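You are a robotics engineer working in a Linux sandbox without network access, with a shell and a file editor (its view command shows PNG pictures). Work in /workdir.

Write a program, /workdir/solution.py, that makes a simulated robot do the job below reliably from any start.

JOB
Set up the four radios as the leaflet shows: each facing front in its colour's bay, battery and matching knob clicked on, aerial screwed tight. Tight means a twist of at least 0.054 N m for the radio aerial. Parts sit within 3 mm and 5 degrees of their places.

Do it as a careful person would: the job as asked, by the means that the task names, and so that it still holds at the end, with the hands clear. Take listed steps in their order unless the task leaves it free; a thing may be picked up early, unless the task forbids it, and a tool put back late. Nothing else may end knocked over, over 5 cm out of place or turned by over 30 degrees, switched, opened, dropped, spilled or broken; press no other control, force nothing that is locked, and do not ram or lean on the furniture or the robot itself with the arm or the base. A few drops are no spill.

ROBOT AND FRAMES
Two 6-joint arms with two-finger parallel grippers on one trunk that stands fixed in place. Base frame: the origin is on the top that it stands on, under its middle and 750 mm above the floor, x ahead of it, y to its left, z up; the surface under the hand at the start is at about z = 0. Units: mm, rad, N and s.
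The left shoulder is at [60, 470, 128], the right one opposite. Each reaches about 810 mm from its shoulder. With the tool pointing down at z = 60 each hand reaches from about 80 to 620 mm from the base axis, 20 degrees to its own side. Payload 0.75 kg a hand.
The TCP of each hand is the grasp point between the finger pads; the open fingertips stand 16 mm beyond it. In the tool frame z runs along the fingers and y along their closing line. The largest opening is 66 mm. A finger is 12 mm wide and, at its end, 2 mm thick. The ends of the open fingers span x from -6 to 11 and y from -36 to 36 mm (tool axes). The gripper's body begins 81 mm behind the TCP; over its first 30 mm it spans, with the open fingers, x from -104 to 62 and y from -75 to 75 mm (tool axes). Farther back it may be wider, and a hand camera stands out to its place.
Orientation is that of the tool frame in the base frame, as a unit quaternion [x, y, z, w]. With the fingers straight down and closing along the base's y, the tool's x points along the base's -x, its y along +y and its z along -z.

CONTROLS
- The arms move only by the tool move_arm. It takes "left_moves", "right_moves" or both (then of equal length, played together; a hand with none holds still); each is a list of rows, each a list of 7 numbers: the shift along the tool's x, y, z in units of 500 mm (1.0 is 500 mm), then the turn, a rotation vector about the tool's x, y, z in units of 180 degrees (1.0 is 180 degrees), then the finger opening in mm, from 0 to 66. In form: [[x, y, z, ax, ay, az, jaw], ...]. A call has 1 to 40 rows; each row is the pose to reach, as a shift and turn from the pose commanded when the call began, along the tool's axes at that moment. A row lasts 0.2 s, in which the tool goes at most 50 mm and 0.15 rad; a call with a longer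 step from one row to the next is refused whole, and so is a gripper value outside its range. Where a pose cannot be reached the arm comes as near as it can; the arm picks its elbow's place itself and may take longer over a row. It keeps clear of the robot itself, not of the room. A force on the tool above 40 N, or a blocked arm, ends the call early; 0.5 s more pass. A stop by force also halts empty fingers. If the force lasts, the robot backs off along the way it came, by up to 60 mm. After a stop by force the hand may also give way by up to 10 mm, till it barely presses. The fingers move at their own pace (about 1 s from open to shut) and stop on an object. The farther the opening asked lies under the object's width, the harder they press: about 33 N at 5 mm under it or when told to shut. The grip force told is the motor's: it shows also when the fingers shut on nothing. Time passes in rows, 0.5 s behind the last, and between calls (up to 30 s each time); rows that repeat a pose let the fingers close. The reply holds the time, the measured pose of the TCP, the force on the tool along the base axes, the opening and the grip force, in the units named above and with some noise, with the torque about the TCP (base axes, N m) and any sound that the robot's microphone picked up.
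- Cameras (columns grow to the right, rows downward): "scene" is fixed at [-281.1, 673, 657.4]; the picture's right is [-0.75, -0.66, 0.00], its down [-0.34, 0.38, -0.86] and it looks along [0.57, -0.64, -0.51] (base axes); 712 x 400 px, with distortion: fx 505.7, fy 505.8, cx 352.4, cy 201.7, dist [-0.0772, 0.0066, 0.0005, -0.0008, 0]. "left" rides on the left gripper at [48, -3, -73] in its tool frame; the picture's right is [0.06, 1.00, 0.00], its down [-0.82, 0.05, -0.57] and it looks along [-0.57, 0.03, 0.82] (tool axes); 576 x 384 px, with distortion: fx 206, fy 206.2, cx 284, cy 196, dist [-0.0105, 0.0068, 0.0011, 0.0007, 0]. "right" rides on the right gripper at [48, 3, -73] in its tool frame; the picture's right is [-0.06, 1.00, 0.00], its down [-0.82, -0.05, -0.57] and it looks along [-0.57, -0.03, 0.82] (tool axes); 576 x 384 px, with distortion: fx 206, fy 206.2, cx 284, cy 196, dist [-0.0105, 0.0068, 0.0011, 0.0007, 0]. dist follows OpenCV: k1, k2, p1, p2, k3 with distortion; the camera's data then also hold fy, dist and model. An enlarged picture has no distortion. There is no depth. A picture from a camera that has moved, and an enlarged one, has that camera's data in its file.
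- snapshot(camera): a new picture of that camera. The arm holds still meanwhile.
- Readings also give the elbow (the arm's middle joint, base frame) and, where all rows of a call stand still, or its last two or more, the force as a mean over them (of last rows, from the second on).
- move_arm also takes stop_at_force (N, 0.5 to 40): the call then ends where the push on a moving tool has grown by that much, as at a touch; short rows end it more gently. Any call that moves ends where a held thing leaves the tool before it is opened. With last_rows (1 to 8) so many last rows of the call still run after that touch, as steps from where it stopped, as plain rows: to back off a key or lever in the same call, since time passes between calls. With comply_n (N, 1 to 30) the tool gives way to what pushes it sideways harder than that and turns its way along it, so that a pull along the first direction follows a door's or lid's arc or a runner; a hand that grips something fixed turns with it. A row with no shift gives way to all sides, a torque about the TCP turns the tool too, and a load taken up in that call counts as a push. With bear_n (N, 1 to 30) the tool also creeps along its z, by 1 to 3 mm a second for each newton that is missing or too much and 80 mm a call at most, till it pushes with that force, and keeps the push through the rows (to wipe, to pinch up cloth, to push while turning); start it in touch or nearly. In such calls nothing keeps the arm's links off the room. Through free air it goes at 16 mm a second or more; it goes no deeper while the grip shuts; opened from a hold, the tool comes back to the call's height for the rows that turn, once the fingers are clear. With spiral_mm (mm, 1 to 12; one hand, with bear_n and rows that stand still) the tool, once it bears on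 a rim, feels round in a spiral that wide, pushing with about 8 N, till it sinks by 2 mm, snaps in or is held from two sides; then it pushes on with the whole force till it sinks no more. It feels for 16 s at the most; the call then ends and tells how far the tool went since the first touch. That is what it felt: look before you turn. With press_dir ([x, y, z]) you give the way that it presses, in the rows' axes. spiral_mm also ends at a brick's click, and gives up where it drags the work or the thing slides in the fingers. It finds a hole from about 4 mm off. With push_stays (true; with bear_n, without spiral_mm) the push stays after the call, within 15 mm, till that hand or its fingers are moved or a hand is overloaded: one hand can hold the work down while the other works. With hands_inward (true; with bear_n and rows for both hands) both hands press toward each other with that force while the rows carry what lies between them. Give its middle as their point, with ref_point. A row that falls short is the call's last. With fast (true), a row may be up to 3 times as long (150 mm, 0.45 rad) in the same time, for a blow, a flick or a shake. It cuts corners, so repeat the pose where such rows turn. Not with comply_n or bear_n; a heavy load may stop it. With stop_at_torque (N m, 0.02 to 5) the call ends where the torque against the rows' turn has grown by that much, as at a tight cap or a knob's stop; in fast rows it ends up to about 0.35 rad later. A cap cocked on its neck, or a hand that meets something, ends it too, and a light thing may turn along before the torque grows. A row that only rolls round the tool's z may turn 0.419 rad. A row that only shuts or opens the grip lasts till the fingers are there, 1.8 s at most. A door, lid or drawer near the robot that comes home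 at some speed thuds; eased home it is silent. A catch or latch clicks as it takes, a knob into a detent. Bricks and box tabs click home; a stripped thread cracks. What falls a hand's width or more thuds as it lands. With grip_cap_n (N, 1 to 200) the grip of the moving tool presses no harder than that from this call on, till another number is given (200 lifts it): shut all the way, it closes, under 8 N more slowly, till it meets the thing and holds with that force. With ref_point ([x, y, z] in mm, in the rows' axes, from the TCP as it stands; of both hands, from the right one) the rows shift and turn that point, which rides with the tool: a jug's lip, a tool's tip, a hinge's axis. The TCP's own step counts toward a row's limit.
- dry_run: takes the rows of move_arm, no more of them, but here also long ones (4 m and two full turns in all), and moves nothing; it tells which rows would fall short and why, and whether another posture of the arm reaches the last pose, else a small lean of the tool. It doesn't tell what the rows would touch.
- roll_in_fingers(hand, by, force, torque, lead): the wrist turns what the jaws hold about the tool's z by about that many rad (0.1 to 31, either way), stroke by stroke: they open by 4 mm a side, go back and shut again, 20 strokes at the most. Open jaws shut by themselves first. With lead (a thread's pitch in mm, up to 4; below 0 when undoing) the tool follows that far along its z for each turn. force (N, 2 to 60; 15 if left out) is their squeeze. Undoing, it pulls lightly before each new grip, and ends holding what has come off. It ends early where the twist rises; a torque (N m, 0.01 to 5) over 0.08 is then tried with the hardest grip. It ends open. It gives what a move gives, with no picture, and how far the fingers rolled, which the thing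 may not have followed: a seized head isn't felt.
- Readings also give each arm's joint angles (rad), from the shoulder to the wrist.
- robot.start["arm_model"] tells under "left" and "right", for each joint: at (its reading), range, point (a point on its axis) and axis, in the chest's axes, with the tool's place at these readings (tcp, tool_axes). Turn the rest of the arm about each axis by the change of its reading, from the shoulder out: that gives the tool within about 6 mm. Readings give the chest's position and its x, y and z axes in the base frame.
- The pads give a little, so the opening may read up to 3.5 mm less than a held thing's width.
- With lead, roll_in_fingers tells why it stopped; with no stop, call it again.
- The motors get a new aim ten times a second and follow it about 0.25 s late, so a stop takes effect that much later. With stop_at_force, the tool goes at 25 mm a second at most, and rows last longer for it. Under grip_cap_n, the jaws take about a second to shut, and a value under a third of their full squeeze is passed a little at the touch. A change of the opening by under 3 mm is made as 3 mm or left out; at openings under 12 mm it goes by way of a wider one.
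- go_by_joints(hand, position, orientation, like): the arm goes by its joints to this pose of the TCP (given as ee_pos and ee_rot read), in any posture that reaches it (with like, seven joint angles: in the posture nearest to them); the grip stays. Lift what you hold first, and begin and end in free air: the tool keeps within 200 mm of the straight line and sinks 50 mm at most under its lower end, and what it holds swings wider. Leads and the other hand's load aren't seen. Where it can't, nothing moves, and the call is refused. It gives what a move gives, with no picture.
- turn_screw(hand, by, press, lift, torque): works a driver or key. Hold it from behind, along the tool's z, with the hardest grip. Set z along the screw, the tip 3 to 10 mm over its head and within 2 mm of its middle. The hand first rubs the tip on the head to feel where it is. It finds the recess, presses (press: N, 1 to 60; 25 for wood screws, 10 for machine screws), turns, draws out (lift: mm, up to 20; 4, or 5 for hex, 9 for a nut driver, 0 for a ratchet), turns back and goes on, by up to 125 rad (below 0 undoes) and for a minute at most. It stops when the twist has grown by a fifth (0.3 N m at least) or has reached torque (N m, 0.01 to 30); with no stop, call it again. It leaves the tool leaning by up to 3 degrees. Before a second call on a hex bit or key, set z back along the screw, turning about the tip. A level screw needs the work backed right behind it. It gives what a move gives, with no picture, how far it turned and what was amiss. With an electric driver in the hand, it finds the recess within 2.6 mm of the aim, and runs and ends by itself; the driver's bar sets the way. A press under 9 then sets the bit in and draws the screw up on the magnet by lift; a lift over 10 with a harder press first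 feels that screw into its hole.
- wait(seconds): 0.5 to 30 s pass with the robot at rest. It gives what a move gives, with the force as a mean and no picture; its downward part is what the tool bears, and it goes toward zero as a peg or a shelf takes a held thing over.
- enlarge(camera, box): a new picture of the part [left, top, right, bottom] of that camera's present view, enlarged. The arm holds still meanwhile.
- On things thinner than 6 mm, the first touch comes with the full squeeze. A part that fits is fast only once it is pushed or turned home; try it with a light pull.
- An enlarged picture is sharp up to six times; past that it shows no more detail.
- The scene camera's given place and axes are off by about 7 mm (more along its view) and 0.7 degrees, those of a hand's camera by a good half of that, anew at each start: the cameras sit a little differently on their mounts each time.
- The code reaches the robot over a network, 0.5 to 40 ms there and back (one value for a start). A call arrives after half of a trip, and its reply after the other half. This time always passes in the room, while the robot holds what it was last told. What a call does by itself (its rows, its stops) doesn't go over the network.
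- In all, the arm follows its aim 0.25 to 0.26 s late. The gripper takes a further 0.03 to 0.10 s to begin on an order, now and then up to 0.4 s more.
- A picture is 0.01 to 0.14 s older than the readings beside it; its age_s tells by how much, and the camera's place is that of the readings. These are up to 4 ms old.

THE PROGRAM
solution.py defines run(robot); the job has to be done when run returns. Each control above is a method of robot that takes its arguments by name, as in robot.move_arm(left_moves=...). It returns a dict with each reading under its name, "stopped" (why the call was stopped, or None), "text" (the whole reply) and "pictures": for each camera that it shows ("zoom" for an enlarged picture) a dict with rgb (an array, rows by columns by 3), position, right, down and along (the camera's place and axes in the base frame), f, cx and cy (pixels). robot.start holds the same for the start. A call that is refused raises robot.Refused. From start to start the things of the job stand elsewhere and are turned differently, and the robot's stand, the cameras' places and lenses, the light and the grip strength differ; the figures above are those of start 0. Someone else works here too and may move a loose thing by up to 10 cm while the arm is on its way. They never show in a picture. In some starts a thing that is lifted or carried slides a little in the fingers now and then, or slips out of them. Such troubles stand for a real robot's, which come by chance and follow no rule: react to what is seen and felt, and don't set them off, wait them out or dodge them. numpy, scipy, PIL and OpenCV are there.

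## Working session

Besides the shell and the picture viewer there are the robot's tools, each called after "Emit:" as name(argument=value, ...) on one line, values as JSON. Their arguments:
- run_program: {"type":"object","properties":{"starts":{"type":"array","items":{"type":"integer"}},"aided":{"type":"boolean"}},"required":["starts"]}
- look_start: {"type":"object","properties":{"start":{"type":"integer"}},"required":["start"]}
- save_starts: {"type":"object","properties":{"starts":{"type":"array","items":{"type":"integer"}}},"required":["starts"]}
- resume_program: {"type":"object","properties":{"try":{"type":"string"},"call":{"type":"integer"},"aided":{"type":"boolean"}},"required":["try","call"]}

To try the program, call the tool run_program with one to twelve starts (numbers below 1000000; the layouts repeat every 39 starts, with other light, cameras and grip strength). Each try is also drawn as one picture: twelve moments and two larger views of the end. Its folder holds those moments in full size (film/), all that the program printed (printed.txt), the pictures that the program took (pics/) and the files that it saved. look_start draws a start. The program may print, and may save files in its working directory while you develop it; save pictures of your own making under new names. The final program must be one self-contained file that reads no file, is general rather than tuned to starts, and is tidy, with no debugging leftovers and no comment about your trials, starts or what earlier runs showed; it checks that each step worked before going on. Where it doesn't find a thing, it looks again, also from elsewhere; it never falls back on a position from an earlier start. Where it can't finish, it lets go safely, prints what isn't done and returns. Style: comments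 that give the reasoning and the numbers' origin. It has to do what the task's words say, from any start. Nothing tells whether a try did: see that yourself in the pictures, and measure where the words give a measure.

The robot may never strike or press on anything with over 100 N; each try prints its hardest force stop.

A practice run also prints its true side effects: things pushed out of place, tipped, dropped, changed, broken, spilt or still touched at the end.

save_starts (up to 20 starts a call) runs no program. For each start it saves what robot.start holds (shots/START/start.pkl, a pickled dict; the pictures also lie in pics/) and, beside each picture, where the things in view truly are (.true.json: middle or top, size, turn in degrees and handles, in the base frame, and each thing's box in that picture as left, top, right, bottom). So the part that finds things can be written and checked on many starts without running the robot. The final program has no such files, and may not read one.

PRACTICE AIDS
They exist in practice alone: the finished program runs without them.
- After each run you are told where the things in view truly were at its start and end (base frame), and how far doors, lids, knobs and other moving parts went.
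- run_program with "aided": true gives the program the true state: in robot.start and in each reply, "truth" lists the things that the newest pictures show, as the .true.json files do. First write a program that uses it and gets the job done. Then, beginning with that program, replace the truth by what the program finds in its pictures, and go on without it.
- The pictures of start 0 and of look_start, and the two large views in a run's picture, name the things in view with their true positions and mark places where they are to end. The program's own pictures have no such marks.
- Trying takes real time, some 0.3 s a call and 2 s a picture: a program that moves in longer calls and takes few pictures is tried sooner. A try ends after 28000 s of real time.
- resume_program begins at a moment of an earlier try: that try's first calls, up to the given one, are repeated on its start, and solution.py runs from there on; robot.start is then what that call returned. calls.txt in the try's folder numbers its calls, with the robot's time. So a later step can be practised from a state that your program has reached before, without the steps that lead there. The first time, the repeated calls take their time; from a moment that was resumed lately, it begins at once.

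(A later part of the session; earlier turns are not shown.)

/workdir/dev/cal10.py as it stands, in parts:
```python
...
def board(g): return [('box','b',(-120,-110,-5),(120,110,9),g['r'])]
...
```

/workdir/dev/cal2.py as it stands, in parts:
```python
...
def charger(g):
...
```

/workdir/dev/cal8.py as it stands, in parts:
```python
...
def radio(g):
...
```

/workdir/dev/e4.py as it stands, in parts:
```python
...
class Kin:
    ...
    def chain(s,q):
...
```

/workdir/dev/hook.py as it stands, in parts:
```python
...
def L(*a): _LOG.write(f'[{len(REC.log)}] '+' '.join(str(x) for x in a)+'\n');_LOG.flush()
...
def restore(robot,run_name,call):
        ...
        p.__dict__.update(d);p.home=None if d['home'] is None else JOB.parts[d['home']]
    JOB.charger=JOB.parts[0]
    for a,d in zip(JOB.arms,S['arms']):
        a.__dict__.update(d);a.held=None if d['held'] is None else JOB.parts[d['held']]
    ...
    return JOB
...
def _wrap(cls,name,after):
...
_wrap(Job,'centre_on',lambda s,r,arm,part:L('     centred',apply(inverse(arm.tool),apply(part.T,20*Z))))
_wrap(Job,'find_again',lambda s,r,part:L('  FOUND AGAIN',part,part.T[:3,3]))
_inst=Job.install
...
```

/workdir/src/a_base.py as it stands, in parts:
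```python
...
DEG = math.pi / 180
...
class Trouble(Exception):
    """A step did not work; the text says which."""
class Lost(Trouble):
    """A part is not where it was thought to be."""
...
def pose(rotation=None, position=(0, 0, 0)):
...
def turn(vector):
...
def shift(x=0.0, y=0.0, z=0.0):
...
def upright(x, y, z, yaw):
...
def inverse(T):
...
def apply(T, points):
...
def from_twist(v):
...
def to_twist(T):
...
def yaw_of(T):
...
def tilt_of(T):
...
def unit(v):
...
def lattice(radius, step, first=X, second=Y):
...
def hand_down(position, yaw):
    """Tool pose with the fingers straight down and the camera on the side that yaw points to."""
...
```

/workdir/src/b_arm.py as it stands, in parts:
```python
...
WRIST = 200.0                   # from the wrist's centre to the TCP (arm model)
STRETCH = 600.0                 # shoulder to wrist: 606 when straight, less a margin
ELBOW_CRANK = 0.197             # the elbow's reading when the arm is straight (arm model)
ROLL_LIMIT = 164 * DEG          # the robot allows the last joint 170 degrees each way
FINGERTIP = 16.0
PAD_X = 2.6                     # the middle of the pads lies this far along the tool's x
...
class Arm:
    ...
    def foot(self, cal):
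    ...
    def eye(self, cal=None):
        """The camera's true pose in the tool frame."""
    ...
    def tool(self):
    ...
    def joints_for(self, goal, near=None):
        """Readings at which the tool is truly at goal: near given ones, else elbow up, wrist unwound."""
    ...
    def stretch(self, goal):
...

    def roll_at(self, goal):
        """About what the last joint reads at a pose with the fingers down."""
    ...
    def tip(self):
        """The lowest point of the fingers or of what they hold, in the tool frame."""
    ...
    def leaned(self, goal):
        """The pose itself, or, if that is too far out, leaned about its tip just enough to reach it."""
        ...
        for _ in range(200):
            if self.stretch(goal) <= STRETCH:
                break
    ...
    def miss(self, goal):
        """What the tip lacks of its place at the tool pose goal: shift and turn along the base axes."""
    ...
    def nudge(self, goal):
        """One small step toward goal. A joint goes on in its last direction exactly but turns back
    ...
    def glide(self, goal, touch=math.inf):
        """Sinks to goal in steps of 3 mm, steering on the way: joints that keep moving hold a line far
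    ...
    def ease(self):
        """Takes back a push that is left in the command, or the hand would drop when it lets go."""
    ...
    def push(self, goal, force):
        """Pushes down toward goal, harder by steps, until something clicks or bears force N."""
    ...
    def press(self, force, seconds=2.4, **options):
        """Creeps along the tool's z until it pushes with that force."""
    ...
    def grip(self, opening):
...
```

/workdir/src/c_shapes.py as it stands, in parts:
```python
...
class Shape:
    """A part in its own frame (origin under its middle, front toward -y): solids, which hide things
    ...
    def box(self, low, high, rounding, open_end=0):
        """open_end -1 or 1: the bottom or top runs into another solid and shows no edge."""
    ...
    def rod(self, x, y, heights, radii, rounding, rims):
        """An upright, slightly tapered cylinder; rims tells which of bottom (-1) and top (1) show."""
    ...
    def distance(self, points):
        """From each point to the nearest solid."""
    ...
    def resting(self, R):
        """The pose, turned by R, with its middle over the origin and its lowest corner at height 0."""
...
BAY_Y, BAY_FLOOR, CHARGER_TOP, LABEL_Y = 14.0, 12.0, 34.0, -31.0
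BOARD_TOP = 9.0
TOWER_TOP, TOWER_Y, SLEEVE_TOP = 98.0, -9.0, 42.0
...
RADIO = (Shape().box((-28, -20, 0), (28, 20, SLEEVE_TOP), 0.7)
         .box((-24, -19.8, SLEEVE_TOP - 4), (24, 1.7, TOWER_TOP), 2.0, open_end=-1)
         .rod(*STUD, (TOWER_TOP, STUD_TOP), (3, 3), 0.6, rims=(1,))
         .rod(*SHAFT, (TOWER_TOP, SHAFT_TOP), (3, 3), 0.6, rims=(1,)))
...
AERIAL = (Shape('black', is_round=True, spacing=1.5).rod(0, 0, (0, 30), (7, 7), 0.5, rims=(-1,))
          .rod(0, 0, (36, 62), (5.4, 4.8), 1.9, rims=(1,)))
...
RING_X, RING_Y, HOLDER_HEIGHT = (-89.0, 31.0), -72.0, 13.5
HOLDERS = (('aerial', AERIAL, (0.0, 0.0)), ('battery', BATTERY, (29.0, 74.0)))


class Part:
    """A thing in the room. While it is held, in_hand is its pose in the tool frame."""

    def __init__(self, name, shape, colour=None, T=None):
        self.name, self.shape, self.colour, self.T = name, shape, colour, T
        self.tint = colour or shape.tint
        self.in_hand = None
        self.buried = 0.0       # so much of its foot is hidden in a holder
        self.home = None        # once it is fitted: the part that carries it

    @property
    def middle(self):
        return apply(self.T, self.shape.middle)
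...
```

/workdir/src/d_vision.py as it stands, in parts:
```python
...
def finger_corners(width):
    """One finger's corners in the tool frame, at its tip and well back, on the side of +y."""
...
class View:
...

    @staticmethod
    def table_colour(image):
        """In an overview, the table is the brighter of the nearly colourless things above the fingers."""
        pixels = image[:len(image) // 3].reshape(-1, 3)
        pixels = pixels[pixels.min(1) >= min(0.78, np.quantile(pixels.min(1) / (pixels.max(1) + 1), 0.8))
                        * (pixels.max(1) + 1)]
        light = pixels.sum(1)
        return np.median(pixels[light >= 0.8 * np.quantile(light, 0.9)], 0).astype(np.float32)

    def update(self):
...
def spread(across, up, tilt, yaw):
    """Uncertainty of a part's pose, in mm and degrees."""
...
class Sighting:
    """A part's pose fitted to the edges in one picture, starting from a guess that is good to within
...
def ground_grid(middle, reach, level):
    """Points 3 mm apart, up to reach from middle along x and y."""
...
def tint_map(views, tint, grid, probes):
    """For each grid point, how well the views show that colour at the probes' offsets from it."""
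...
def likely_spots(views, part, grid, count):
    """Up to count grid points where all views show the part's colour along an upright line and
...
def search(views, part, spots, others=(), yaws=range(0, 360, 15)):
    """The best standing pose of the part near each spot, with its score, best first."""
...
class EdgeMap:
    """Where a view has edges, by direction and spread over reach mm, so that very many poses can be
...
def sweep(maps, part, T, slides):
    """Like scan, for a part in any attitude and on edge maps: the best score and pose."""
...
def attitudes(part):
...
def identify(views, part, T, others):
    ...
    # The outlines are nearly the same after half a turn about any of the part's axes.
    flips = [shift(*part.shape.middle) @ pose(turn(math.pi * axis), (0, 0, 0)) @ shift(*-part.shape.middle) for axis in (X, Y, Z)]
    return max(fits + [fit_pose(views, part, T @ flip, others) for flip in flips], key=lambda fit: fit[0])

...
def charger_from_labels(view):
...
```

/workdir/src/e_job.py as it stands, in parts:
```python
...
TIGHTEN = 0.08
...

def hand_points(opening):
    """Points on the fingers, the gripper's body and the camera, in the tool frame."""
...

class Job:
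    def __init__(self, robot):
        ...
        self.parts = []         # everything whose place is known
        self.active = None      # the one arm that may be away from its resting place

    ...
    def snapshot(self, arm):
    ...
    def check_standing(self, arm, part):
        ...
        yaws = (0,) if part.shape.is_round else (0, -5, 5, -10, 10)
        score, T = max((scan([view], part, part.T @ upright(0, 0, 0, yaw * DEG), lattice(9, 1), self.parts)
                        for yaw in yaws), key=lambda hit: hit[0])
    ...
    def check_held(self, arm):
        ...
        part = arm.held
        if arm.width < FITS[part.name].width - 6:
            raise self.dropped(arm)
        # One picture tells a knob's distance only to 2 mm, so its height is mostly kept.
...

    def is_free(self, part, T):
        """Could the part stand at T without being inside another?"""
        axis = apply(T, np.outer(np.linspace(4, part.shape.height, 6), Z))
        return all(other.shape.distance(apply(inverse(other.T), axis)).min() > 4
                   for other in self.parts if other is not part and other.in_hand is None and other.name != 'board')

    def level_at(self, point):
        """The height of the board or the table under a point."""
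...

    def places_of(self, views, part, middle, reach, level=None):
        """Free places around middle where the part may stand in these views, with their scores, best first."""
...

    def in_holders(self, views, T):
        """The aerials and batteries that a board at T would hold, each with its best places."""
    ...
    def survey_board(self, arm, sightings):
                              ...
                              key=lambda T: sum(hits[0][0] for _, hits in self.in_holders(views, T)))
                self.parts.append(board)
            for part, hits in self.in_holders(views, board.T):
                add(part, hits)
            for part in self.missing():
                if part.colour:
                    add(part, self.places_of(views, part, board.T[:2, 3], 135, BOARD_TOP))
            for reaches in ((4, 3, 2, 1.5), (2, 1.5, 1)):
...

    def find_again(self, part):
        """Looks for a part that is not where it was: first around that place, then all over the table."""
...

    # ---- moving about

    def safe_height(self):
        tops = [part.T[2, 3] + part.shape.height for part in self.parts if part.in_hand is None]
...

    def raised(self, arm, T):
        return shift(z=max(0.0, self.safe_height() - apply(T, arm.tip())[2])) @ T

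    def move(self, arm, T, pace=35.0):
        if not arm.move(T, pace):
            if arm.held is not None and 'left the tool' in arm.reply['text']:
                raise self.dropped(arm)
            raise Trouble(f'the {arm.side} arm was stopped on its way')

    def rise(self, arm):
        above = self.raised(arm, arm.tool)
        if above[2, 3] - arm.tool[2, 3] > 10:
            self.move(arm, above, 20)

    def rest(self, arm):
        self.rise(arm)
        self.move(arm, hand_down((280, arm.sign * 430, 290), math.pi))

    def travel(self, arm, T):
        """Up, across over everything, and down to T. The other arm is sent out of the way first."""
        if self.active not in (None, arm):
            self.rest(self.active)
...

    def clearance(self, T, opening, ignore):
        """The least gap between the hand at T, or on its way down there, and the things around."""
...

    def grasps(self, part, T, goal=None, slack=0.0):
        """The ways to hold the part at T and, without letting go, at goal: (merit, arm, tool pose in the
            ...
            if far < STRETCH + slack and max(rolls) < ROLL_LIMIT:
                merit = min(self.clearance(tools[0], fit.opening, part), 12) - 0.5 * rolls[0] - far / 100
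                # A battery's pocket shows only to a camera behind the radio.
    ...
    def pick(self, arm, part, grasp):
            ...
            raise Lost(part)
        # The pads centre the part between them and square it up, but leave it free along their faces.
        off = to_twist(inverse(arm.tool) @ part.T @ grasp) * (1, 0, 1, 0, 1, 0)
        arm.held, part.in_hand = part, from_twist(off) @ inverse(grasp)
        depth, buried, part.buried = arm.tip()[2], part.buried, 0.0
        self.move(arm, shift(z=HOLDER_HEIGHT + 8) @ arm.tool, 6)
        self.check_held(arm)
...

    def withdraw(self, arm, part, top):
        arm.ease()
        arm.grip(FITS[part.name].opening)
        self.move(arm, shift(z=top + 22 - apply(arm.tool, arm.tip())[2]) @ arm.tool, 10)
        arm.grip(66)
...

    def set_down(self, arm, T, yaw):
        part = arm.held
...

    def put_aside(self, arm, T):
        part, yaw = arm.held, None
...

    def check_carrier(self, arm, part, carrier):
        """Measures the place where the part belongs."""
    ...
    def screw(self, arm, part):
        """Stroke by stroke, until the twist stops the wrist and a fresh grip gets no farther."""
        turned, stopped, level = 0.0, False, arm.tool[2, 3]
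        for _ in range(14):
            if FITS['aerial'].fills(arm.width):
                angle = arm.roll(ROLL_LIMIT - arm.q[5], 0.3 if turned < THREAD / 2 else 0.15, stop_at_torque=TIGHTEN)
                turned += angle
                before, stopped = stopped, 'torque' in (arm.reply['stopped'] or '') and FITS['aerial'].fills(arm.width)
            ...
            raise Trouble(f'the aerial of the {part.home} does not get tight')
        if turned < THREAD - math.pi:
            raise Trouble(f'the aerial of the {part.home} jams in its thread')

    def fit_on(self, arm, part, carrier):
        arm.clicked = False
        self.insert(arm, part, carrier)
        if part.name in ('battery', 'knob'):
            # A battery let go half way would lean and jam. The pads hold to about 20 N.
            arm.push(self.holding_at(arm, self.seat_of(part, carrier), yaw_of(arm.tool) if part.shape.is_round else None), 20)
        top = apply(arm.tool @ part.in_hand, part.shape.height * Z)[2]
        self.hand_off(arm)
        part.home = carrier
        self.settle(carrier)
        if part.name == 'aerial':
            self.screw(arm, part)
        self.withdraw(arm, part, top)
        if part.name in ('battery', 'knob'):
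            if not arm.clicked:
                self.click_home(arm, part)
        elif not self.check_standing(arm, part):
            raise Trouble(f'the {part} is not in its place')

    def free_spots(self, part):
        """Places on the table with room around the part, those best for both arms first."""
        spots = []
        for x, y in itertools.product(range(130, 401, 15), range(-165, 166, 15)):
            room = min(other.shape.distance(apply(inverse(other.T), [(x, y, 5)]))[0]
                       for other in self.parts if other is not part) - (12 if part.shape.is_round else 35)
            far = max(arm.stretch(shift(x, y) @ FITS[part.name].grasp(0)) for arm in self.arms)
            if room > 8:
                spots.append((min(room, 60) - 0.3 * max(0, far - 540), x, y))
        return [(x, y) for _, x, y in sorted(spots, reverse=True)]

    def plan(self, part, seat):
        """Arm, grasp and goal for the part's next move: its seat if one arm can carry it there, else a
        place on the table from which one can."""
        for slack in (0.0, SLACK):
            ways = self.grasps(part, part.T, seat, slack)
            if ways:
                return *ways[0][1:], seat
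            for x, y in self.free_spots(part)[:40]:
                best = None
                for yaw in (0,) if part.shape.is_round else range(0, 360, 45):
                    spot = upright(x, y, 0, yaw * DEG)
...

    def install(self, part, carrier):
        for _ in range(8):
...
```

View /workdir/pics/a.png

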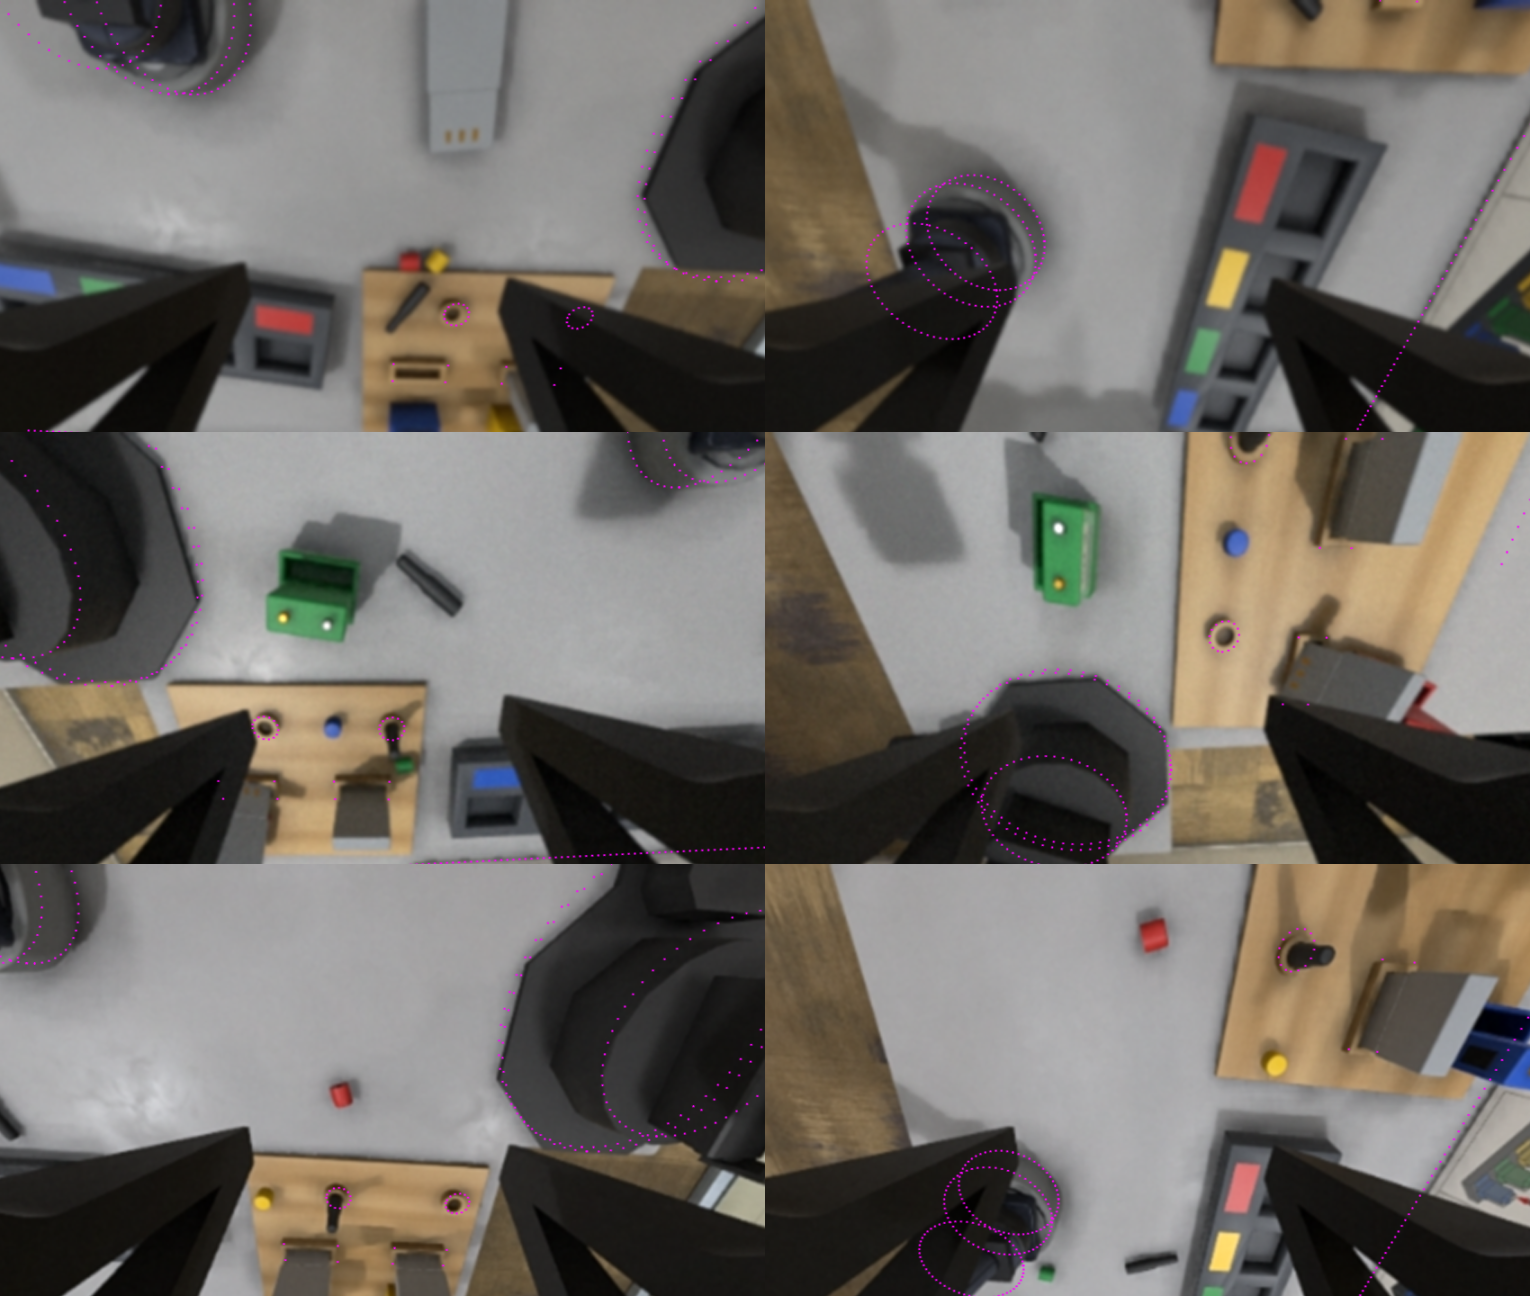

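```bash
cd /workdir; cp -r src dev/src_027; python - <<'E'
def rep(s,a,b,n=1):
    assert s.count(a)==n,(s.count(a),a)
    return s.replace(a,b)
# ---- arm
s=open('src/b_arm.py').read()
s=rep(s,"""ROLL_LIMIT = 164 * DEG ""","""BENDS = (25 * DEG, 118 * DEG)   # of the wrist: straight it is singular, and its stop is at 126 degrees
ROLL_LIMIT = 164 * DEG """)
s=rep(s,"""    def roll_at(self, goal):""","""    def bend(self, goal):
        \"\"\"About the angle between forearm and fingers. Upper arm and forearm are of nearly one length.\"\"\"
        out = apply(goal, -WRIST * Z) - apply(self.foot(self.cal), self.chain.shoulder)
        forearm = turn(unit(np.cross(Z, out)) * math.acos(min(np.linalg.norm(out) / 606, 1))) @ unit(out)
        return math.acos(np.clip(forearm @ goal[:3, 2], -1, 1))

    def reaches(self, goal):
        \"\"\"Can the hand take this pose, however it is tilted, with every joint well within its range?\"\"\"
        if not (130 < self.stretch(goal) < STRETCH and BENDS[0] < self.bend(goal) < BENDS[1]):
            return False
        q = self.joints_for(goal)
        return abs(q[3]) < 100 * DEG and q[4] > 0 and abs(q[5]) < ROLL_LIMIT

    def roll_at(self, goal):""")
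s=rep(s,"""        \"\"\"The lowest point of the fingers or of what they hold, in the tool frame.\"\"\"""","""        \"\"\"The end of the fingers or the foot of what they hold, in the tool frame.\"\"\"""")
s=rep(s,"""        \"\"\"The pose itself, or, if that is too far out, leaned about its tip just enough to reach it.\"\"\"""","""        \"\"\"The pose itself, or, if that is beyond the arm, leaned outward about its tip just enough.\"\"\"""")
s=rep(s,"if self.stretch(goal) <= STRETCH:","if self.stretch(goal) <= STRETCH and self.bend(goal) <= BENDS[1]:")
open('src/b_arm.py','w').write(s)
# ---- shapes
s=open('src/c_shapes.py').read()
s=rep(s,"""(29.0, 74.0)))
""","""(29.0, 74.0)))
SOCKETS = Shape()
for x_ring in RING_X:
    SOCKETS.rod(x_ring, RING_Y, (0, BOARD_TOP + HOLDER_HEIGHT), (12, 12), 0.0, rims=())
    SOCKETS.box((x_ring, RING_Y + 61, 0), (x_ring + 58, RING_Y + 84, BOARD_TOP + HOLDER_HEIGHT), 0.0)
# What the hands have to keep away from besides: the robot's mast and the arms' feet, and the leaflet,
# which leans back by 30 degrees from where the work area ends.
TABLE = np.array([(-50, -490), (435, 490)])
ROBOT = Shape().rod(0, 0, (0, 105), (50, 50), 0.0, rims=()).rod(0, 0, (0, 700), (30, 30), 0.0, rims=())
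for y_foot in (-470, 470):
    ROBOT.rod(60, y_foot, (0, 12), (104, 104), 0.0, rims=()).rod(60, y_foot, (0, 160), (68, 68), 0.0, rims=())
LEAFLET = Shape(spacing=100).box((0, -500, 0), (100, 500, 280), 0.0)
""")
s=rep(s,"""        self.home = None        # once it is fitted: the part that carries it
""","""        self.home = None        # once it is fitted: the part that carries it
        self.turned = 0.0       # an aerial's way down its thread
        self.is_done = False
""")
open('src/c_shapes.py','w').write(s)
# ---- vision
s=open('src/d_vision.py').read()
s=rep(s,"""    flips = [shift(*part.shape.middle) @ pose(turn(math.pi * axis), (0, 0, 0)) @ shift(*-part.shape.middle) for axis in (X, Y, Z)]
""","""    flips = [shift(*part.shape.middle) @ pose(turn(math.pi * axis)) @ shift(*-part.shape.middle) for axis in (X, Y, Z)]
""")
open('src/d_vision.py','w').write(s)
# ---- job
s=open('src/e_job.py').read()
s=rep(s,s[s.index("def hand_points"):s.index("class Job:")],'''LEANS = 7 * DEG         # a part that is tilted farther is not taken from straight above

# The hand behind its fingers, in the tool frame: the rail, the camera, the block opposite it, the wrist.
HAND = np.array([(x, y, z) for x in (-24, 24) for y in np.linspace(-75, 75, 11) for z in (-81, -111)]
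                + [(x, y, z) for x, z in ((36, -76), (50, -65), (63, -79)) for y in (-12, 12)]
                + [(x, y, z) for x, z in ((-58, -108), (-80, -106), (-104, -105), (-108, -130)) for y in (-24, 0, 24)]
                + [(x, y, z) for x in (-35, 35) for y in (-35, 35) for z in (-150, -190, -230)], float)


def finger_points(opening):
    corners = finger_corners(opening)
    finger = np.concatenate([corners[:4] + f * (corners[4:] - corners[:4]) for f in np.linspace(0, 1, 9)])
    return np.r_[finger, finger * (1, -1, 1)]


class Hold:
    """A way to take a part that does not stand: grasp is the tool's pose in the part's frame."""

    def __init__(self, arm, grasp, width, opening, merit):
        self.arm, self.grasp, self.width, self.opening, self.merit = arm, grasp, width, opening, merit


''')
s=rep(s,"""        self.active = None      # the one""","""        self.fixtures = [Part('robot', ROBOT, T=np.eye(4)),
                         Part('leaflet', LEAFLET, T=pose(turn(30 * DEG * Y), TABLE[1, 0] * X))]
        self.active = None      # the one""")
s=rep(s,"lattice(9, 1), self.parts)","lattice(12, 1), self.parts)")
s=rep(s,"""        if arm.width < FITS[part.name].width - 6:
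""","""        if arm.width < 5:
""")
s=rep(s,s[s.index("    def level_at"):s.index("    def places_of")],'''    def level_at(self, points):
        """The height of the table, a board or the charger under each point."""
        points = np.atleast_2d(points)
        levels = np.zeros(len(points))
        for part in self.parts:
            if part.name in ('board', 'charger'):
                under = part.shape.distance(apply(inverse(part.T), np.c_[points[:, :2], levels * 0 + 4])) < 0
                levels[under] = part.shape.height
        return levels

''')
s=rep(s,s[s.index("    def places_of"):s.index("    def in_holders")],'''    def on_board(self, views, part, board):
        """Free places on a board where the part may stand in these views, with their scores, best first."""
        spots = likely_spots(views, part, ground_grid(board.T[:2, 3], 135, BOARD_TOP), 8)
        spots = [spot for spot in spots if self.is_free(part, shift(*spot))][:5 if part.shape.is_round else 3]
        return [hit for hit in search(views, part, spots, self.parts) if self.is_free(part, hit[1])]

''')
s=rep(s,"self.places_of(views, part, board.T[:2, 3], 135, BOARD_TOP)","self.on_board(views, part, board)")
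s=rep(s,"""                self.parts.append(board)
""","""                self.parts.append(board)
                self.fixtures.append(Part('holders', SOCKETS, T=board.T))
""")
s=rep(s,s[s.index("    def find_again"):s.index("    # ---- moving about")],'''    # ---- looking again

    def stations(self, target, distance, pitch):
        """Sends the nearer hand to look at target from four sides, as far as there is room for it."""
        arm = self.arms[int(target[1] > 0)]
        arm.jaw = 66.0 if arm.held is None else arm.jaw
        for bearing in (180, 90, 0, -90):
            poses = (self.view_pose(arm, target, distance, (bearing + aside) * DEG, (pitch - more) * DEG)
                     for more in (0, 15) for aside in (0, 25, -25))
            T = next((T for T in poses if arm.reaches(T) and self.clearance(T, 66) > 20), None)
            if T is not None:
                self.travel(arm, T)
                yield arm

    def likely_poses(self, views, part, middle):
        """Poses within 150 mm of middle in which the part may rest, at different places, best first."""
        step = 3 if part.name == 'knob' else 5
        maps, hits = [EdgeMap(view, part, self.parts, 0.6 * step) for view in views], []
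        for tile in lattice(120, 60) + (*middle, 0):
            if np.any(np.abs(tile[:2] - np.clip(tile[:2], *TABLE)) > 10):
                continue
            if np.max(tint_map(views, part.tint, ground_grid(tile, 36, self.level_at(tile)[0]), [12 * Z])) < 0.3:
                continue
            slides = lattice(30, step)
            slides[:, 2] = self.level_at(tile + slides)
            slides = np.r_[slides, slides + HOLDER_HEIGHT * Z]
            for ring in attitudes(part):
                hits.append(max((sweep(maps, part, shift(*tile) @ T, slides) for T in ring), key=lambda hit: hit[0]))
        poses = []
        for score, T in sorted(hits, key=lambda hit: -hit[0]):
            if score > 0.35 and all(np.linalg.norm(apply(T - other, part.shape.middle)) > 25 for other in poses):
                poses.append(T)
        return poses

    def find_charger(self):
        for x, y in ((255, 60), (255, -60)):
            for arm in self.stations(np.array([x, y, CHARGER_TOP]), 340, 0):
                view = self.snapshot(arm)
                guess = charger_from_labels(view)
                if guess is not None:
                    self.charger.T = upright(*guess[:2, 3], 0, yaw_of(guess))
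                    self.settle(self.charger)
                    if self.check_charger(arm, 0):
                        return self.settle(self.charger)
        raise Trouble('the charger was not found again')

    def find(self, part):
        """Looks for a part that was moved or dropped: around its last place, then all over the table."""
        last = np.clip(part.middle[:2], *TABLE) if part.T is not None else np.array([280, 0])
        places = sorted(itertools.product((90, 300), (-350, -117, 117, 350)), key=lambda p: np.linalg.norm(p - last))
        best = 0.62, None       # true poses have a merit of 0.7 to 1, others seldom over 0.6
        for x, y in [last] + places:
            views = [self.snapshot(arm) for arm in self.stations(np.array([max(x, 90), y, 30]), 310, 0)]
            poses = [T for T in self.likely_poses(views, part, (x, y)) if self.is_free(part, T, -6)] if views else []
            for T in poses[:3]:
                middle = apply(T, part.shape.middle)
                close = [self.zoom(arm, [middle], 30 + part.shape.height / 3) for arm in self.stations(middle, 240, -15)]
                if close:
                    merit, T = identify(close, part, T, self.parts)
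                    if merit > best[0] and self.is_free(part, T, -3):
                        best = merit, T
                if best[0] > 0.72:
                    return self.take_as(part, best[1])
        if best[1] is None:
            raise Trouble(f'the {part} was not found')
        self.take_as(part, best[1])

    def take_as(self, part, T):
        """Notes where a part was found. One that stands is on a level surface, or in a holder."""
        part.T, part.buried = T, 0.0
        if tilt_of(T) < LEANS:
            level = self.level_at(T[:3, 3])[0]
            part.T = upright(*T[:2, 3], level if T[2, 3] < level + 7 else T[2, 3], yaw_of(T))
            if self.room(apply(part.T, [5 * Z]), self.fixtures) < -3:
                part.buried = HOLDER_HEIGHT

''')
s=rep(s,"""    def is_free(self, part, T):""","""    def is_free(self, part, T, gap=4):""")
s=rep(s,"""        return all(other.shape.distance(apply(inverse(other.T), axis)).min() > 4
                   for other in self.parts if other is not part and other.in_hand is None and other.name != 'board')
""","""        return self.room(axis, [other for other in self.parts if other is not part and other.name != 'board']) > gap
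""")
s=rep(s,"""        \"\"\"Could the part stand at T without""","""        \"\"\"Could the part be at T without""")
s=rep(s,"""    def is_free(""","""    @staticmethod
    def room(points, things):
        \"\"\"The least gap between the points and those of the things that are not in a hand.\"\"\"
        return min(thing.shape.distance(apply(inverse(thing.T), points)).min() for thing in things if thing.in_hand is None)

    def is_free(""")
s=rep(s,s[s.index("    def safe_height"):s.index("    def rise")],'''    def raised(self, arm, T):
        """The tool pose T, or so much higher that the fingers and what they hold pass over everything."""
        tops = [apply(part.T, np.concatenate(part.shape.hulls))[:, 2].max() for part in self.parts if part.in_hand is None]
        safe = max(tops + [BOARD_TOP + RADIO.height]) + 22      # the tool may sag by 10 mm on the way
        points = [FINGERTIP * Z] if arm.held is None else apply(arm.held.in_hand, np.concatenate(arm.held.shape.hulls))
        return shift(z=max(0.0, safe - apply(T, points)[:, 2].min())) @ T

    def move(self, arm, T, pace=35.0):
        for _ in range(2):      # where the robot only swerved from its own body, the move is made again
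            if arm.move(T, pace):
                return
            if arm.held is not None and 'left the tool' in arm.reply['text']:
                raise self.dropped(arm)
            if arm.reply['stopped']:
                break
        if arm.reply['stopped'] or np.linalg.norm(arm.miss(arm.leaned(T))[:3]) > 20:
            raise Trouble(f'the {arm.side} arm was stopped on its way')

''')
s=rep(s,s[s.index("    def clearance"):s.index("    def grasps")],'''    def clearance(self, T, opening, part=None, level=0.0):
        """The least gap between the hand at T, or on its way down there, and the things around. The
        fingers may come near to the part and to the surface, at that level, on which it rests."""
        things = [thing for thing in self.parts + self.fixtures if thing is not part]
        fingers, hand = (np.concatenate([apply(T, points) + z * Z for z in (0, 25, 50)])
                         for points in (finger_points(opening), HAND))
        return min(self.room(fingers, [thing for thing in things if thing.shape.height > level + 3]),
                   self.room(hand, things), hand[:, 2].min())

''')
s=rep(s,"self.clearance(tools[0], fit.opening, part), 12)","self.clearance(tools[0], fit.opening, part, T[2, 3]), 12)")
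# taking
s=rep(s,"""        # The pads centre the part between them and square it up, but leave it free along their faces.
        off = to_twist(inverse(arm.tool) @ part.T @ grasp) * (1, 0, 1, 0, 1, 0)
        arm.held, part.in_hand = part, from_twist(off) @ inverse(grasp)
        depth, buried, part.buried = arm.tip()[2], part.buried, 0.0
""","""        buried = part.buried
        self.take_up(arm, part, grasp)
        depth = arm.tip()[2]
""")
s=rep(s,"""    @staticmethod
    def hand_off(arm):""","""    @staticmethod
    def take_up(arm, part, grasp):
        \"\"\"From now on the part counts as held. The pads centre it between them and square it up, but
        leave it free along their faces.\"\"\"
        off = to_twist(inverse(arm.tool) @ part.T @ grasp) * (1, 0, 1, 0, 1, 0)
        arm.held, part.in_hand, part.buried = part, from_twist(off) @ inverse(grasp), 0.0

    @staticmethod
    def hand_off(arm):""")
s=rep(s,"""    def withdraw(self, arm, part, top):
        arm.ease()
        arm.grip(FITS[part.name].opening)
""","""    def withdraw(self, arm, top):
        arm.ease()
        arm.grip(min(66, max(arm.width + 14, 22)))
""")
s=rep(s,s[s.index("    def set_down"):s.index("    def put_aside")],'''    def set_down(self, arm, T, yaw=None):
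        part = arm.held
        arm.glide(shift(z=-3) @ self.holding_at(arm, T, yaw), touch=5)
        if tilt_of(arm.tool) > math.pi - 20 * DEG:
            arm.press(2, 0.8)
        else:
            self.feel_down(arm)
        self.hand_off(arm)
        self.withdraw(arm, part.T[2, 3] + part.shape.height)
        part.T = shift(*(part.middle - apply(T, part.shape.middle))[:2]) @ T

    @staticmethod
    def feel_down(arm):
        """Goes on down until the hand stops sinking. The robot's own pressing goes along the fingers,
        which is of no use when they are tilted."""
        for _ in range(6):
            before = arm.tool
            arm.nudge(shift(z=-2.5) @ before)
            if before[2, 3] - arm.tool[2, 3] < 1.0:
                break

''')
s=rep(s,"self.withdraw(arm, part, top)","self.withdraw(arm, top)")
s=rep(s,"""    def check_carrier(""","""    # ---- parts that have fallen

    def holds(self, part, T, steep=False):
        \"\"\"The ways to take a part that lies or leans at T, best first: across its level width, the
        fingers tilted along it. If steep, only those from which it can be stood up at once.\"\"\"
        if part.shape.is_round:
            level = unit(np.cross(Z, T[2, :3])) if abs(T[2, 2]) < 0.95 else None
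            acrosses = [level, -level] if level is not None else [turn(Z * a * DEG) @ X for a in range(0, 360, 45)]
            point, width = {'knob': 11, 'aerial': 22}[part.name] * Z, FITS[part.name].width
        else:
            axis = int(abs(T[2, 1]) < abs(T[2, 0]))
            acrosses = [np.eye(3)[axis], -np.eye(3)[axis]]
            point = np.array({'radio': (0, TOWER_Y, 88), 'battery': (0, 0, 78)}[part.name])
            width = {'radio': (48, 21.5), 'battery': (52, 17)}[part.name][axis]
        ground, found = self.level_at(apply(T, point))[0], []
        for across, tilt in itertools.product(acrosses, np.arange(-50, 51, 10) * DEG):
            along = turn(across * tilt) @ unit(T[2, :3] @ across * across - T[2, :3])
            if steep and -along[2] < math.cos(51 * DEG):
                continue
            R = np.column_stack([np.cross(across, along), across, along])
            for depth, play in itertools.product((3, 7, 12), (7, 14)):
                grasp = pose(R, point) @ shift(-PAD_X, 0, depth - FINGERTIP)
                arms = [arm for arm in self.arms if arm.reaches(T @ grasp)]
                if arms and (depth == 3 or apply(T @ grasp, finger_points(width))[:, 2].min() > ground + 1):
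                    merit = min(self.clearance(T @ grasp, width + play, part, ground), 10) + 0.3 * (depth + play)
                    merit += (T @ grasp)[2, 0]      # with the camera on the upper side, the part is seen better
                    found += [Hold(arm, grasp, width, width + play, merit) for arm in arms]
        return sorted(found, key=lambda hold: -hold.merit)

    def placing(self, part, hold, attitude):
        \"\"\"Free places at which that hold can put the part down in that attitude.\"\"\"
        for (x, y), yaw in itertools.product(self.free_spots(part, hold.arm)[:30], range(0, 360, 30)):
            T = upright(x, y, 0, yaw * DEG) @ attitude
            if (hold.arm.reaches(T @ hold.grasp) and self.clearance(T @ hold.grasp, hold.opening, part) > 12
                    and self.room(apply(T, np.concatenate(part.shape.hulls)), self.others(part)) > 12):
                yield T

    def plan_turn(self, part):
        \"\"\"A hold and a goal for a fallen part. The hand can tilt by 40 degrees one way and 50 the other,
        just enough to stand it up; where it lies too cramped for that, it is first laid in the open.\"\"\"
        def distinct(holds):
            return list({(hold.arm, *hold.grasp[:3, :3].round(2).ravel()): hold for hold in holds[::-1]}.values())[::-1]

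        for hold in distinct([hold for hold in self.holds(part, part.T, steep=True) if hold.merit > 7])[:8]:
            for T in self.placing(part, hold, np.eye(4)):
                return hold, T
        for hold in distinct(self.holds(part, part.T))[:8]:
            for side in (90, -90):
                flat = part.shape.resting(turn(hold.grasp[:3, 1] * side * DEG))
                for T in itertools.islice(self.placing(part, hold, flat), 24):
                    if any(other.merit > 12 for other in self.holds(part, T, steep=True)):
                        return hold, T
        raise Trouble(f'the {part} lies where it cannot be taken')

    def turn_up(self, part):
        \"\"\"Stands a fallen part up, or lays it where that can be done.\"\"\"
        hold, goal = self.plan_turn(part)
        arm = hold.arm
        arm.jaw = 66.0
        self.travel(arm, shift(z=45) @ part.T @ hold.grasp @ shift(z=-15))
        view = self.zoom(arm, apply(part.T, part.shape.edges[:, :3]), 15)
        _, T = sweep([EdgeMap(view, part, self.parts, 1.0)], part, part.T, lattice(13.5, 1.5))
        sighting = Sighting(view, part, T, spread(1.5, 1.5, 2, 2), self.parts, (3, 2, 1.2, 0.8, 0.5))
        if sighting.support < 0.5:
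            raise Lost(part)
        part.T = sighting.T
        T = part.T @ hold.grasp
        arm.grip(hold.opening)
        self.move(arm, shift(z=25) @ T, 10)
        arm.glide(T, touch=6)
        if part.shape.is_round and apply(T, finger_points(0))[:, 2].min() < self.level_at(part.middle)[0] + 4:
            self.feel_down(arm)     # the fingertips have to be on the ground to get below its middle
            arm.ease()
        arm.grip(0)
        if not hold.width - 6 < arm.width < hold.width + 3:
            self.withdraw(arm, part.middle[2] + 30)
            raise Lost(part)
        self.take_up(arm, part, hold.grasp)
        self.move(arm, shift(z=25) @ arm.tool, 6)
        self.check_held(arm)
        self.travel(arm, shift(z=22) @ self.holding_at(arm, goal))
        self.check_held(arm)
        self.move(arm, shift(z=14) @ self.holding_at(arm, goal), 8)
        self.set_down(arm, goal)

    # ---- fitting

    def check_carrier(""")
s=rep(s,"""        self.rise(arm)
        above = self.raised(arm, T)
        self.move(arm, above)
""","""        self.rise(arm)
        above = self.raised(arm, T)
        if arm.held is not None and above[2, 3] - arm.tool[2, 3] > 35:
            self.move(arm, shift(z=above[2, 3] - arm.tool[2, 3]) @ arm.tool, 20)    # room to swing it upright
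        self.move(arm, above)
""")
s=rep(s,"""        turned, stopped, level = 0.0, False, arm.tool[2, 3]""","""        stopped, level = False, arm.tool[2, 3]""")
s=rep(s,"0.3 if turned < THREAD / 2 else 0.15, stop_at_torque=TIGHTEN)\n                turned += angle","0.3 if part.turned < THREAD / 2 else 0.15,\n                                 stop_at_torque=TIGHTEN)\n                part.turned += angle")
s=rep(s,"        if turned < THREAD - math.pi:","        if part.turned < THREAD - math.pi:")
s=rep(s,s[s.index("    def fit_on"):s.index("    def plan(")],'''    def fit_on(self, arm, part, carrier):
        arm.clicked = False
        self.insert(arm, part, carrier)
        snaps = part.name in ('battery', 'knob')
        if snaps:
            # A battery let go half way would lean and jam. The pads hold to about 20 N.
            yaw = yaw_of(arm.tool) if part.shape.is_round else None
            arm.push(self.holding_at(arm, self.seat_of(part, carrier), yaw), 20)
        top = apply(arm.tool @ part.in_hand, part.shape.height * Z)[2]
        self.hand_off(arm)
        part.home = carrier
        self.settle(carrier)
        if part.name == 'aerial':
            self.screw(arm, part)
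        self.withdraw(arm, top)
        part.is_done = arm.clicked if snaps else self.check_standing(arm, part)

    def secure(self, part):
        """Makes a part fast that is on its carrier already, after making sure that it is there."""
        arm = min(self.arms, key=lambda arm: arm.stretch(hand_down(part.middle, 0)) - 60 * (arm is self.active))

        def holding(yaw):
            return self.levelled(part.T) @ FITS[part.name].grasp(yaw - yaw_of(part.T))

        yaw = self.front_yaw(arm, part if part.name == 'radio' else part.home, holding)
        arm.jaw = 66.0
        self.travel(arm, shift(z=60) @ holding(yaw))
        self.check_carrier(arm, part, part.home)
        if not self.check_standing(arm, part):
            part.home = None
            raise Lost(part)
        if part.name == 'aerial':
            arm.grip(22)
            self.move(arm, shift(z=9) @ holding(yaw), 10)
            self.centre_on(arm, part)
            arm.grip(0)
            self.screw(arm, part)
            self.withdraw(arm, part.T[2, 3] + AERIAL.height)
        elif part.name != 'radio':
            self.click_home(arm, part)
        part.is_done = True

    # ---- planning

    def others(self, part):
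        return [thing for thing in self.parts + self.fixtures if thing is not part]

    def free_spots(self, part, arm=None):
        """Places on the table with room around the part, those best for that arm, or for both, first."""
        spots = []
        for x, y in itertools.product(range(100, 401, 15), range(-315, 316, 15)):
            room = self.room([(x, y, 5)], self.others(part)) - (12 if part.shape.is_round else 35)
            far = max(one.stretch(shift(x, y) @ FITS[part.name].grasp(0)) for one in ([arm] if arm else self.arms))
            if room > 8:
                spots.append((min(room, 60) - 0.3 * max(0, far - (420 if arm else 540)), x, y))
        return [(x, y) for _, x, y in sorted(spots, reverse=True)]

''')
s=rep(s,s[s.index("    def install("):],'''    def advance(self, part, carrier):
        """Makes the next move that the part needs."""
        if part.home is not None:
            return self.secure(part)
        if tilt_of(part.T) > LEANS:
            return self.turn_up(part)
        seat = self.seat_of(part, carrier)
        arm, grasp, goal = self.plan(part, seat)
        if self.pick(arm, part, grasp):
            if goal is seat:
                self.fit_on(arm, part, carrier)
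            else:
                self.put_aside(arm, goal)

    def free_hand(self):
        """After a mishap: sets down what the hand still holds, or opens it, and takes it up."""
        arm = self.active
        if arm.held is not None:
            part = arm.held
            self.rise(arm)
            self.check_held(arm)
            hold = Hold(arm, inverse(part.in_hand), arm.width, arm.width + 14, 0.0)
            flats = [part.shape.resting(turn(hold.grasp[:3, 1] * side * DEG)) for side in (90, -90)]
            goal = next((T for attitude in [np.eye(4)] + flats for T in self.placing(part, hold, attitude)), None)
            if goal is None:
                raise Trouble(f'there is no room to put the {part} down')
            self.travel(arm, shift(z=14) @ self.holding_at(arm, goal))
            self.set_down(arm, goal)
        else:
            self.withdraw(arm, arm.tool[2, 3] + 15)

    def install(self, part, carrier):
        """Goes on until the part is fast in its place. After a mishap the hand is freed first, and what
        is lost is looked for."""
        mishaps, lost, busy = [], None, False
        for _ in range(16):
            try:
                if lost is self.charger:
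                    self.find_charger()
                    lost = None
                if busy:
                    self.free_hand()
                    busy = False
                if lost is not None and lost.home is None:
                    self.find(lost)
                lost = None
                self.advance(part, carrier)
                if part.is_done:
                    return
            except (Trouble, self.robot.Refused) as mishap:
                mishaps.append(str(mishap))
                lost, busy = getattr(mishap, 'part', lost), True
                if len(mishaps) > 5 or 'not found' in mishaps[-1]:
                    break
        self.free_hand()
        raise Trouble(mishaps[-1] if mishaps else f'the {part} could not be fitted')

    def pairs(self, name):
        """Which part of this kind goes on which carrier."""
        parts = [part for part in self.parts if part.name == name]
        radios = [part for part in self.parts if part.name == 'radio' and part.is_done]
        if name == 'radio':
            return [(part, self.charger) for part in parts]
        if name == 'knob':
            return [(part, radio) for part in parts for radio in radios if radio.colour == part.colour]
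        count = min(len(parts), len(radios))
        return min((list(zip(some, order)) for some in itertools.combinations(parts, count)
                    for order in itertools.permutations(radios, count)),
                   key=lambda pairs: sum(self.effort(*pair) for pair in pairs))

    def work(self):
        for arm in self.arms:
            self.rest(arm)
        for arm in self.arms:
            self.survey_board(arm, self.survey_charger(arm))
        for part in self.missing():
            try:
                self.find(part)
                self.parts.append(part)
            except Trouble as trouble:
                print(trouble)
        for name in FITS:
            for part, carrier in self.pairs(name):
                try:
                    self.install(part, carrier)
                except Trouble as trouble:
                    print(trouble)
                    if self.active.held is not None:
                        raise

    def run(self):
        try:
            self.work()
        except (Trouble, self.robot.Refused) as trouble:
            print(trouble)
        try:
            if self.active is not None:
                self.rest(self.active)
        except (Trouble, self.robot.Refused) as trouble:
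            print(trouble)
        done = {(part.name, part.colour or part.home.colour) for part in self.parts if part.is_done}
        left = [f'{colour} radio' + ('' if name == 'radio' else f"'s {name}")
                for name in FITS for colour in COLOURS if (name, colour) not in done]
        print('Not done: ' + ', '.join(left) if left else 'All four radios are set up.')


def run(robot):
    Job(robot).run()
''')
open('src/e_job.py','w').write(s)
h=open('dev/hook.py').read()
h=rep(h,"_wrap(Job,'find_again',lambda s,r,part:L('  FOUND AGAIN',part,part.T[:3,3]))","""_wrap(Job,'find',lambda s,r,part:L('  FOUND AGAIN',part,part.middle,'tilt %.0f yaw %.0f'%(tilt_of(part.T)/DEG,yaw_of(part.T)/DEG),'buried',part.buried))
_wrap(Job,'plan_turn',lambda s,r,part:L('  TURN',part,r[0].arm.side,'merit %.1f'%r[0].merit,'open',r[0].opening,'pick z',(part.T@r[0].grasp)[:3,2]*10,'x up %.2f'%(part.T@r[0].grasp)[2,0],'goal',r[1][:3,3],'tilt %.0f'%(tilt_of(r[1])/DEG),'z',(r[1]@r[0].grasp)[:3,2]*10))
_wrap(Job,'feel_down',lambda s,r,arm:L('     felt','tip',apply(arm.tool,arm.tip()),'F',arm.force)) if 0 else 0
_id=identify
def identify(*a):
    JOB.__dict__.pop('working',0);r=_id(*a);JOB.working=1;L('  IDENT',len(a[0]),'views merit %.2f'%r[0],apply(r[1],a[1].shape.middle),'tilt %.0f'%(tilt_of(r[1])/DEG));return r
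_ti=Trouble.__init__
def _tinit(s,*a): Exception.__init__(s,*a);L('  MISHAP',a[0],sys._getframe(1).f_code.co_name,sys._getframe(2).f_code.co_name)
Trouble.__init__=_tinit
_fd=Job.feel_down
def _feel(arm): _fd(arm);L('     felt','tip',apply(arm.tool,arm.tip()),'F',arm.force)
Job.feel_down=staticmethod(_feel)""")
h=h.replace("_wrap(Job,'feel_down',lambda s,r,arm:L('     felt','tip',apply(arm.tool,arm.tip()),'F',arm.force)) if 0 else 0\n","")
h=rep(h,"    JOB.charger=JOB.parts[0]\n","    JOB.charger=JOB.parts[0];JOB.fixtures+=[Part('holders',SOCKETS,T=b.T) for b in JOB.parts if b.name=='board']\n    for p in JOB.parts: p.is_done=p.is_done or (p.home is not None and 'is_done' not in S['parts'][0])\n")
open('dev/hook.py','w').write(h)
E
dev/build.sh dev/hook.py; cat dev/events.py
```

```text
2076 solution.py
import pickle,sys,glob,re,numpy as np
np.set_printoptions(suppress=True,precision=0)
def events(d):
    st,log,notes=pickle.load(open(d+'/rec.pkl','rb'));_,states=pickle.load(open(d+'/states.pkl','rb'))
    known={};out=[];rel=None;pos={s:np.array(st[s+'_ee_pos']) for s in('left','right')};recent=None
    for i,(n,k,r) in enumerate(log):
        if not states.get(i): continue
        S=pickle.loads(states[i]);H=[(a['side'],S['parts'][a['held']]) for a in S['arms'] if a['held'] is not None]
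        for s in pos:
            if s+'_ee_pos' in r: pos[s]=np.array(r[s+'_ee_pos'])
        if H: recent=(i,H[0])
        for t in r.get('truth') or []:
            nm=t['name'];c=np.array(t['centre']);w=nm.split()
            if not any(x in nm for x in('crew radio','knob','charger','battery','aerial')) or 'leaflet' in nm: continue
            mine=recent and i-recent[0]<(40 if w[-1]=='aerial' else 3) and w[-1]==recent[1][1]['name'] and w[0]==(recent[1][1]['colour'] or 'radio') and np.linalg.norm((c-pos[recent[1][0]])[:2])<32
            K=known.setdefault(nm,[])
            if mine:
                if n=='move_arm' and H:
                    dz=pos[H[0][0]][2]-c[2]
                    if rel is not None and abs(dz-rel)>4.5: out.append((i+1,f'SLID {nm} {dz-rel:.0f} at {c} tilt {t.get("tilt")}'))
                    rel=dz
                if not any(np.abs(c-o).max()<=1 for o in K): K.append(c)
                continue
            full=4 if nm in('radio battery','radio aerial') else 2 if 'board' in nm else 1
            if any(np.abs(c-o).max()<=3.5 for o in K): continue
            if len(K)>=full and i>2: out.append((i+1,f'MOVED {nm} {min(K,key=lambda o:np.linalg.norm(c-o))} -> {c} yaw {t.get("yaw")} tilt {t.get("tilt")}'))
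            K.append(c)
        if not H: rel=None
    txt=open(d+'/log.txt').read()
    for l in txt.split('\n'):
        if re.search(r'!!|FOUND|picked False|Trouble:|Error|Lost:|NOTE',l) and not re.search(r"heard: snap.\]$|torque grew|since the first touch|raise |r=f",l):
            m=re.match(r'\[(\d+)\]\s*(.*)',l);out.append((int(m[1]),m[2][:150]) if m else (9999,l[:150]))
    print('==',d.split('/')[-1],'done',txt.count('  done'),'spirals',txt.count('spiral_mm'),'pushes',txt.count(' push '),'calls',len(log))
    for i,e in sorted(out)[:int(sys.argv[2]) if len(sys.argv)>2 else 12]: print('  ',i,e)
for d in sorted(glob.glob(f'/workdir/runs/{sys.argv[1]}*')): events(d)
```

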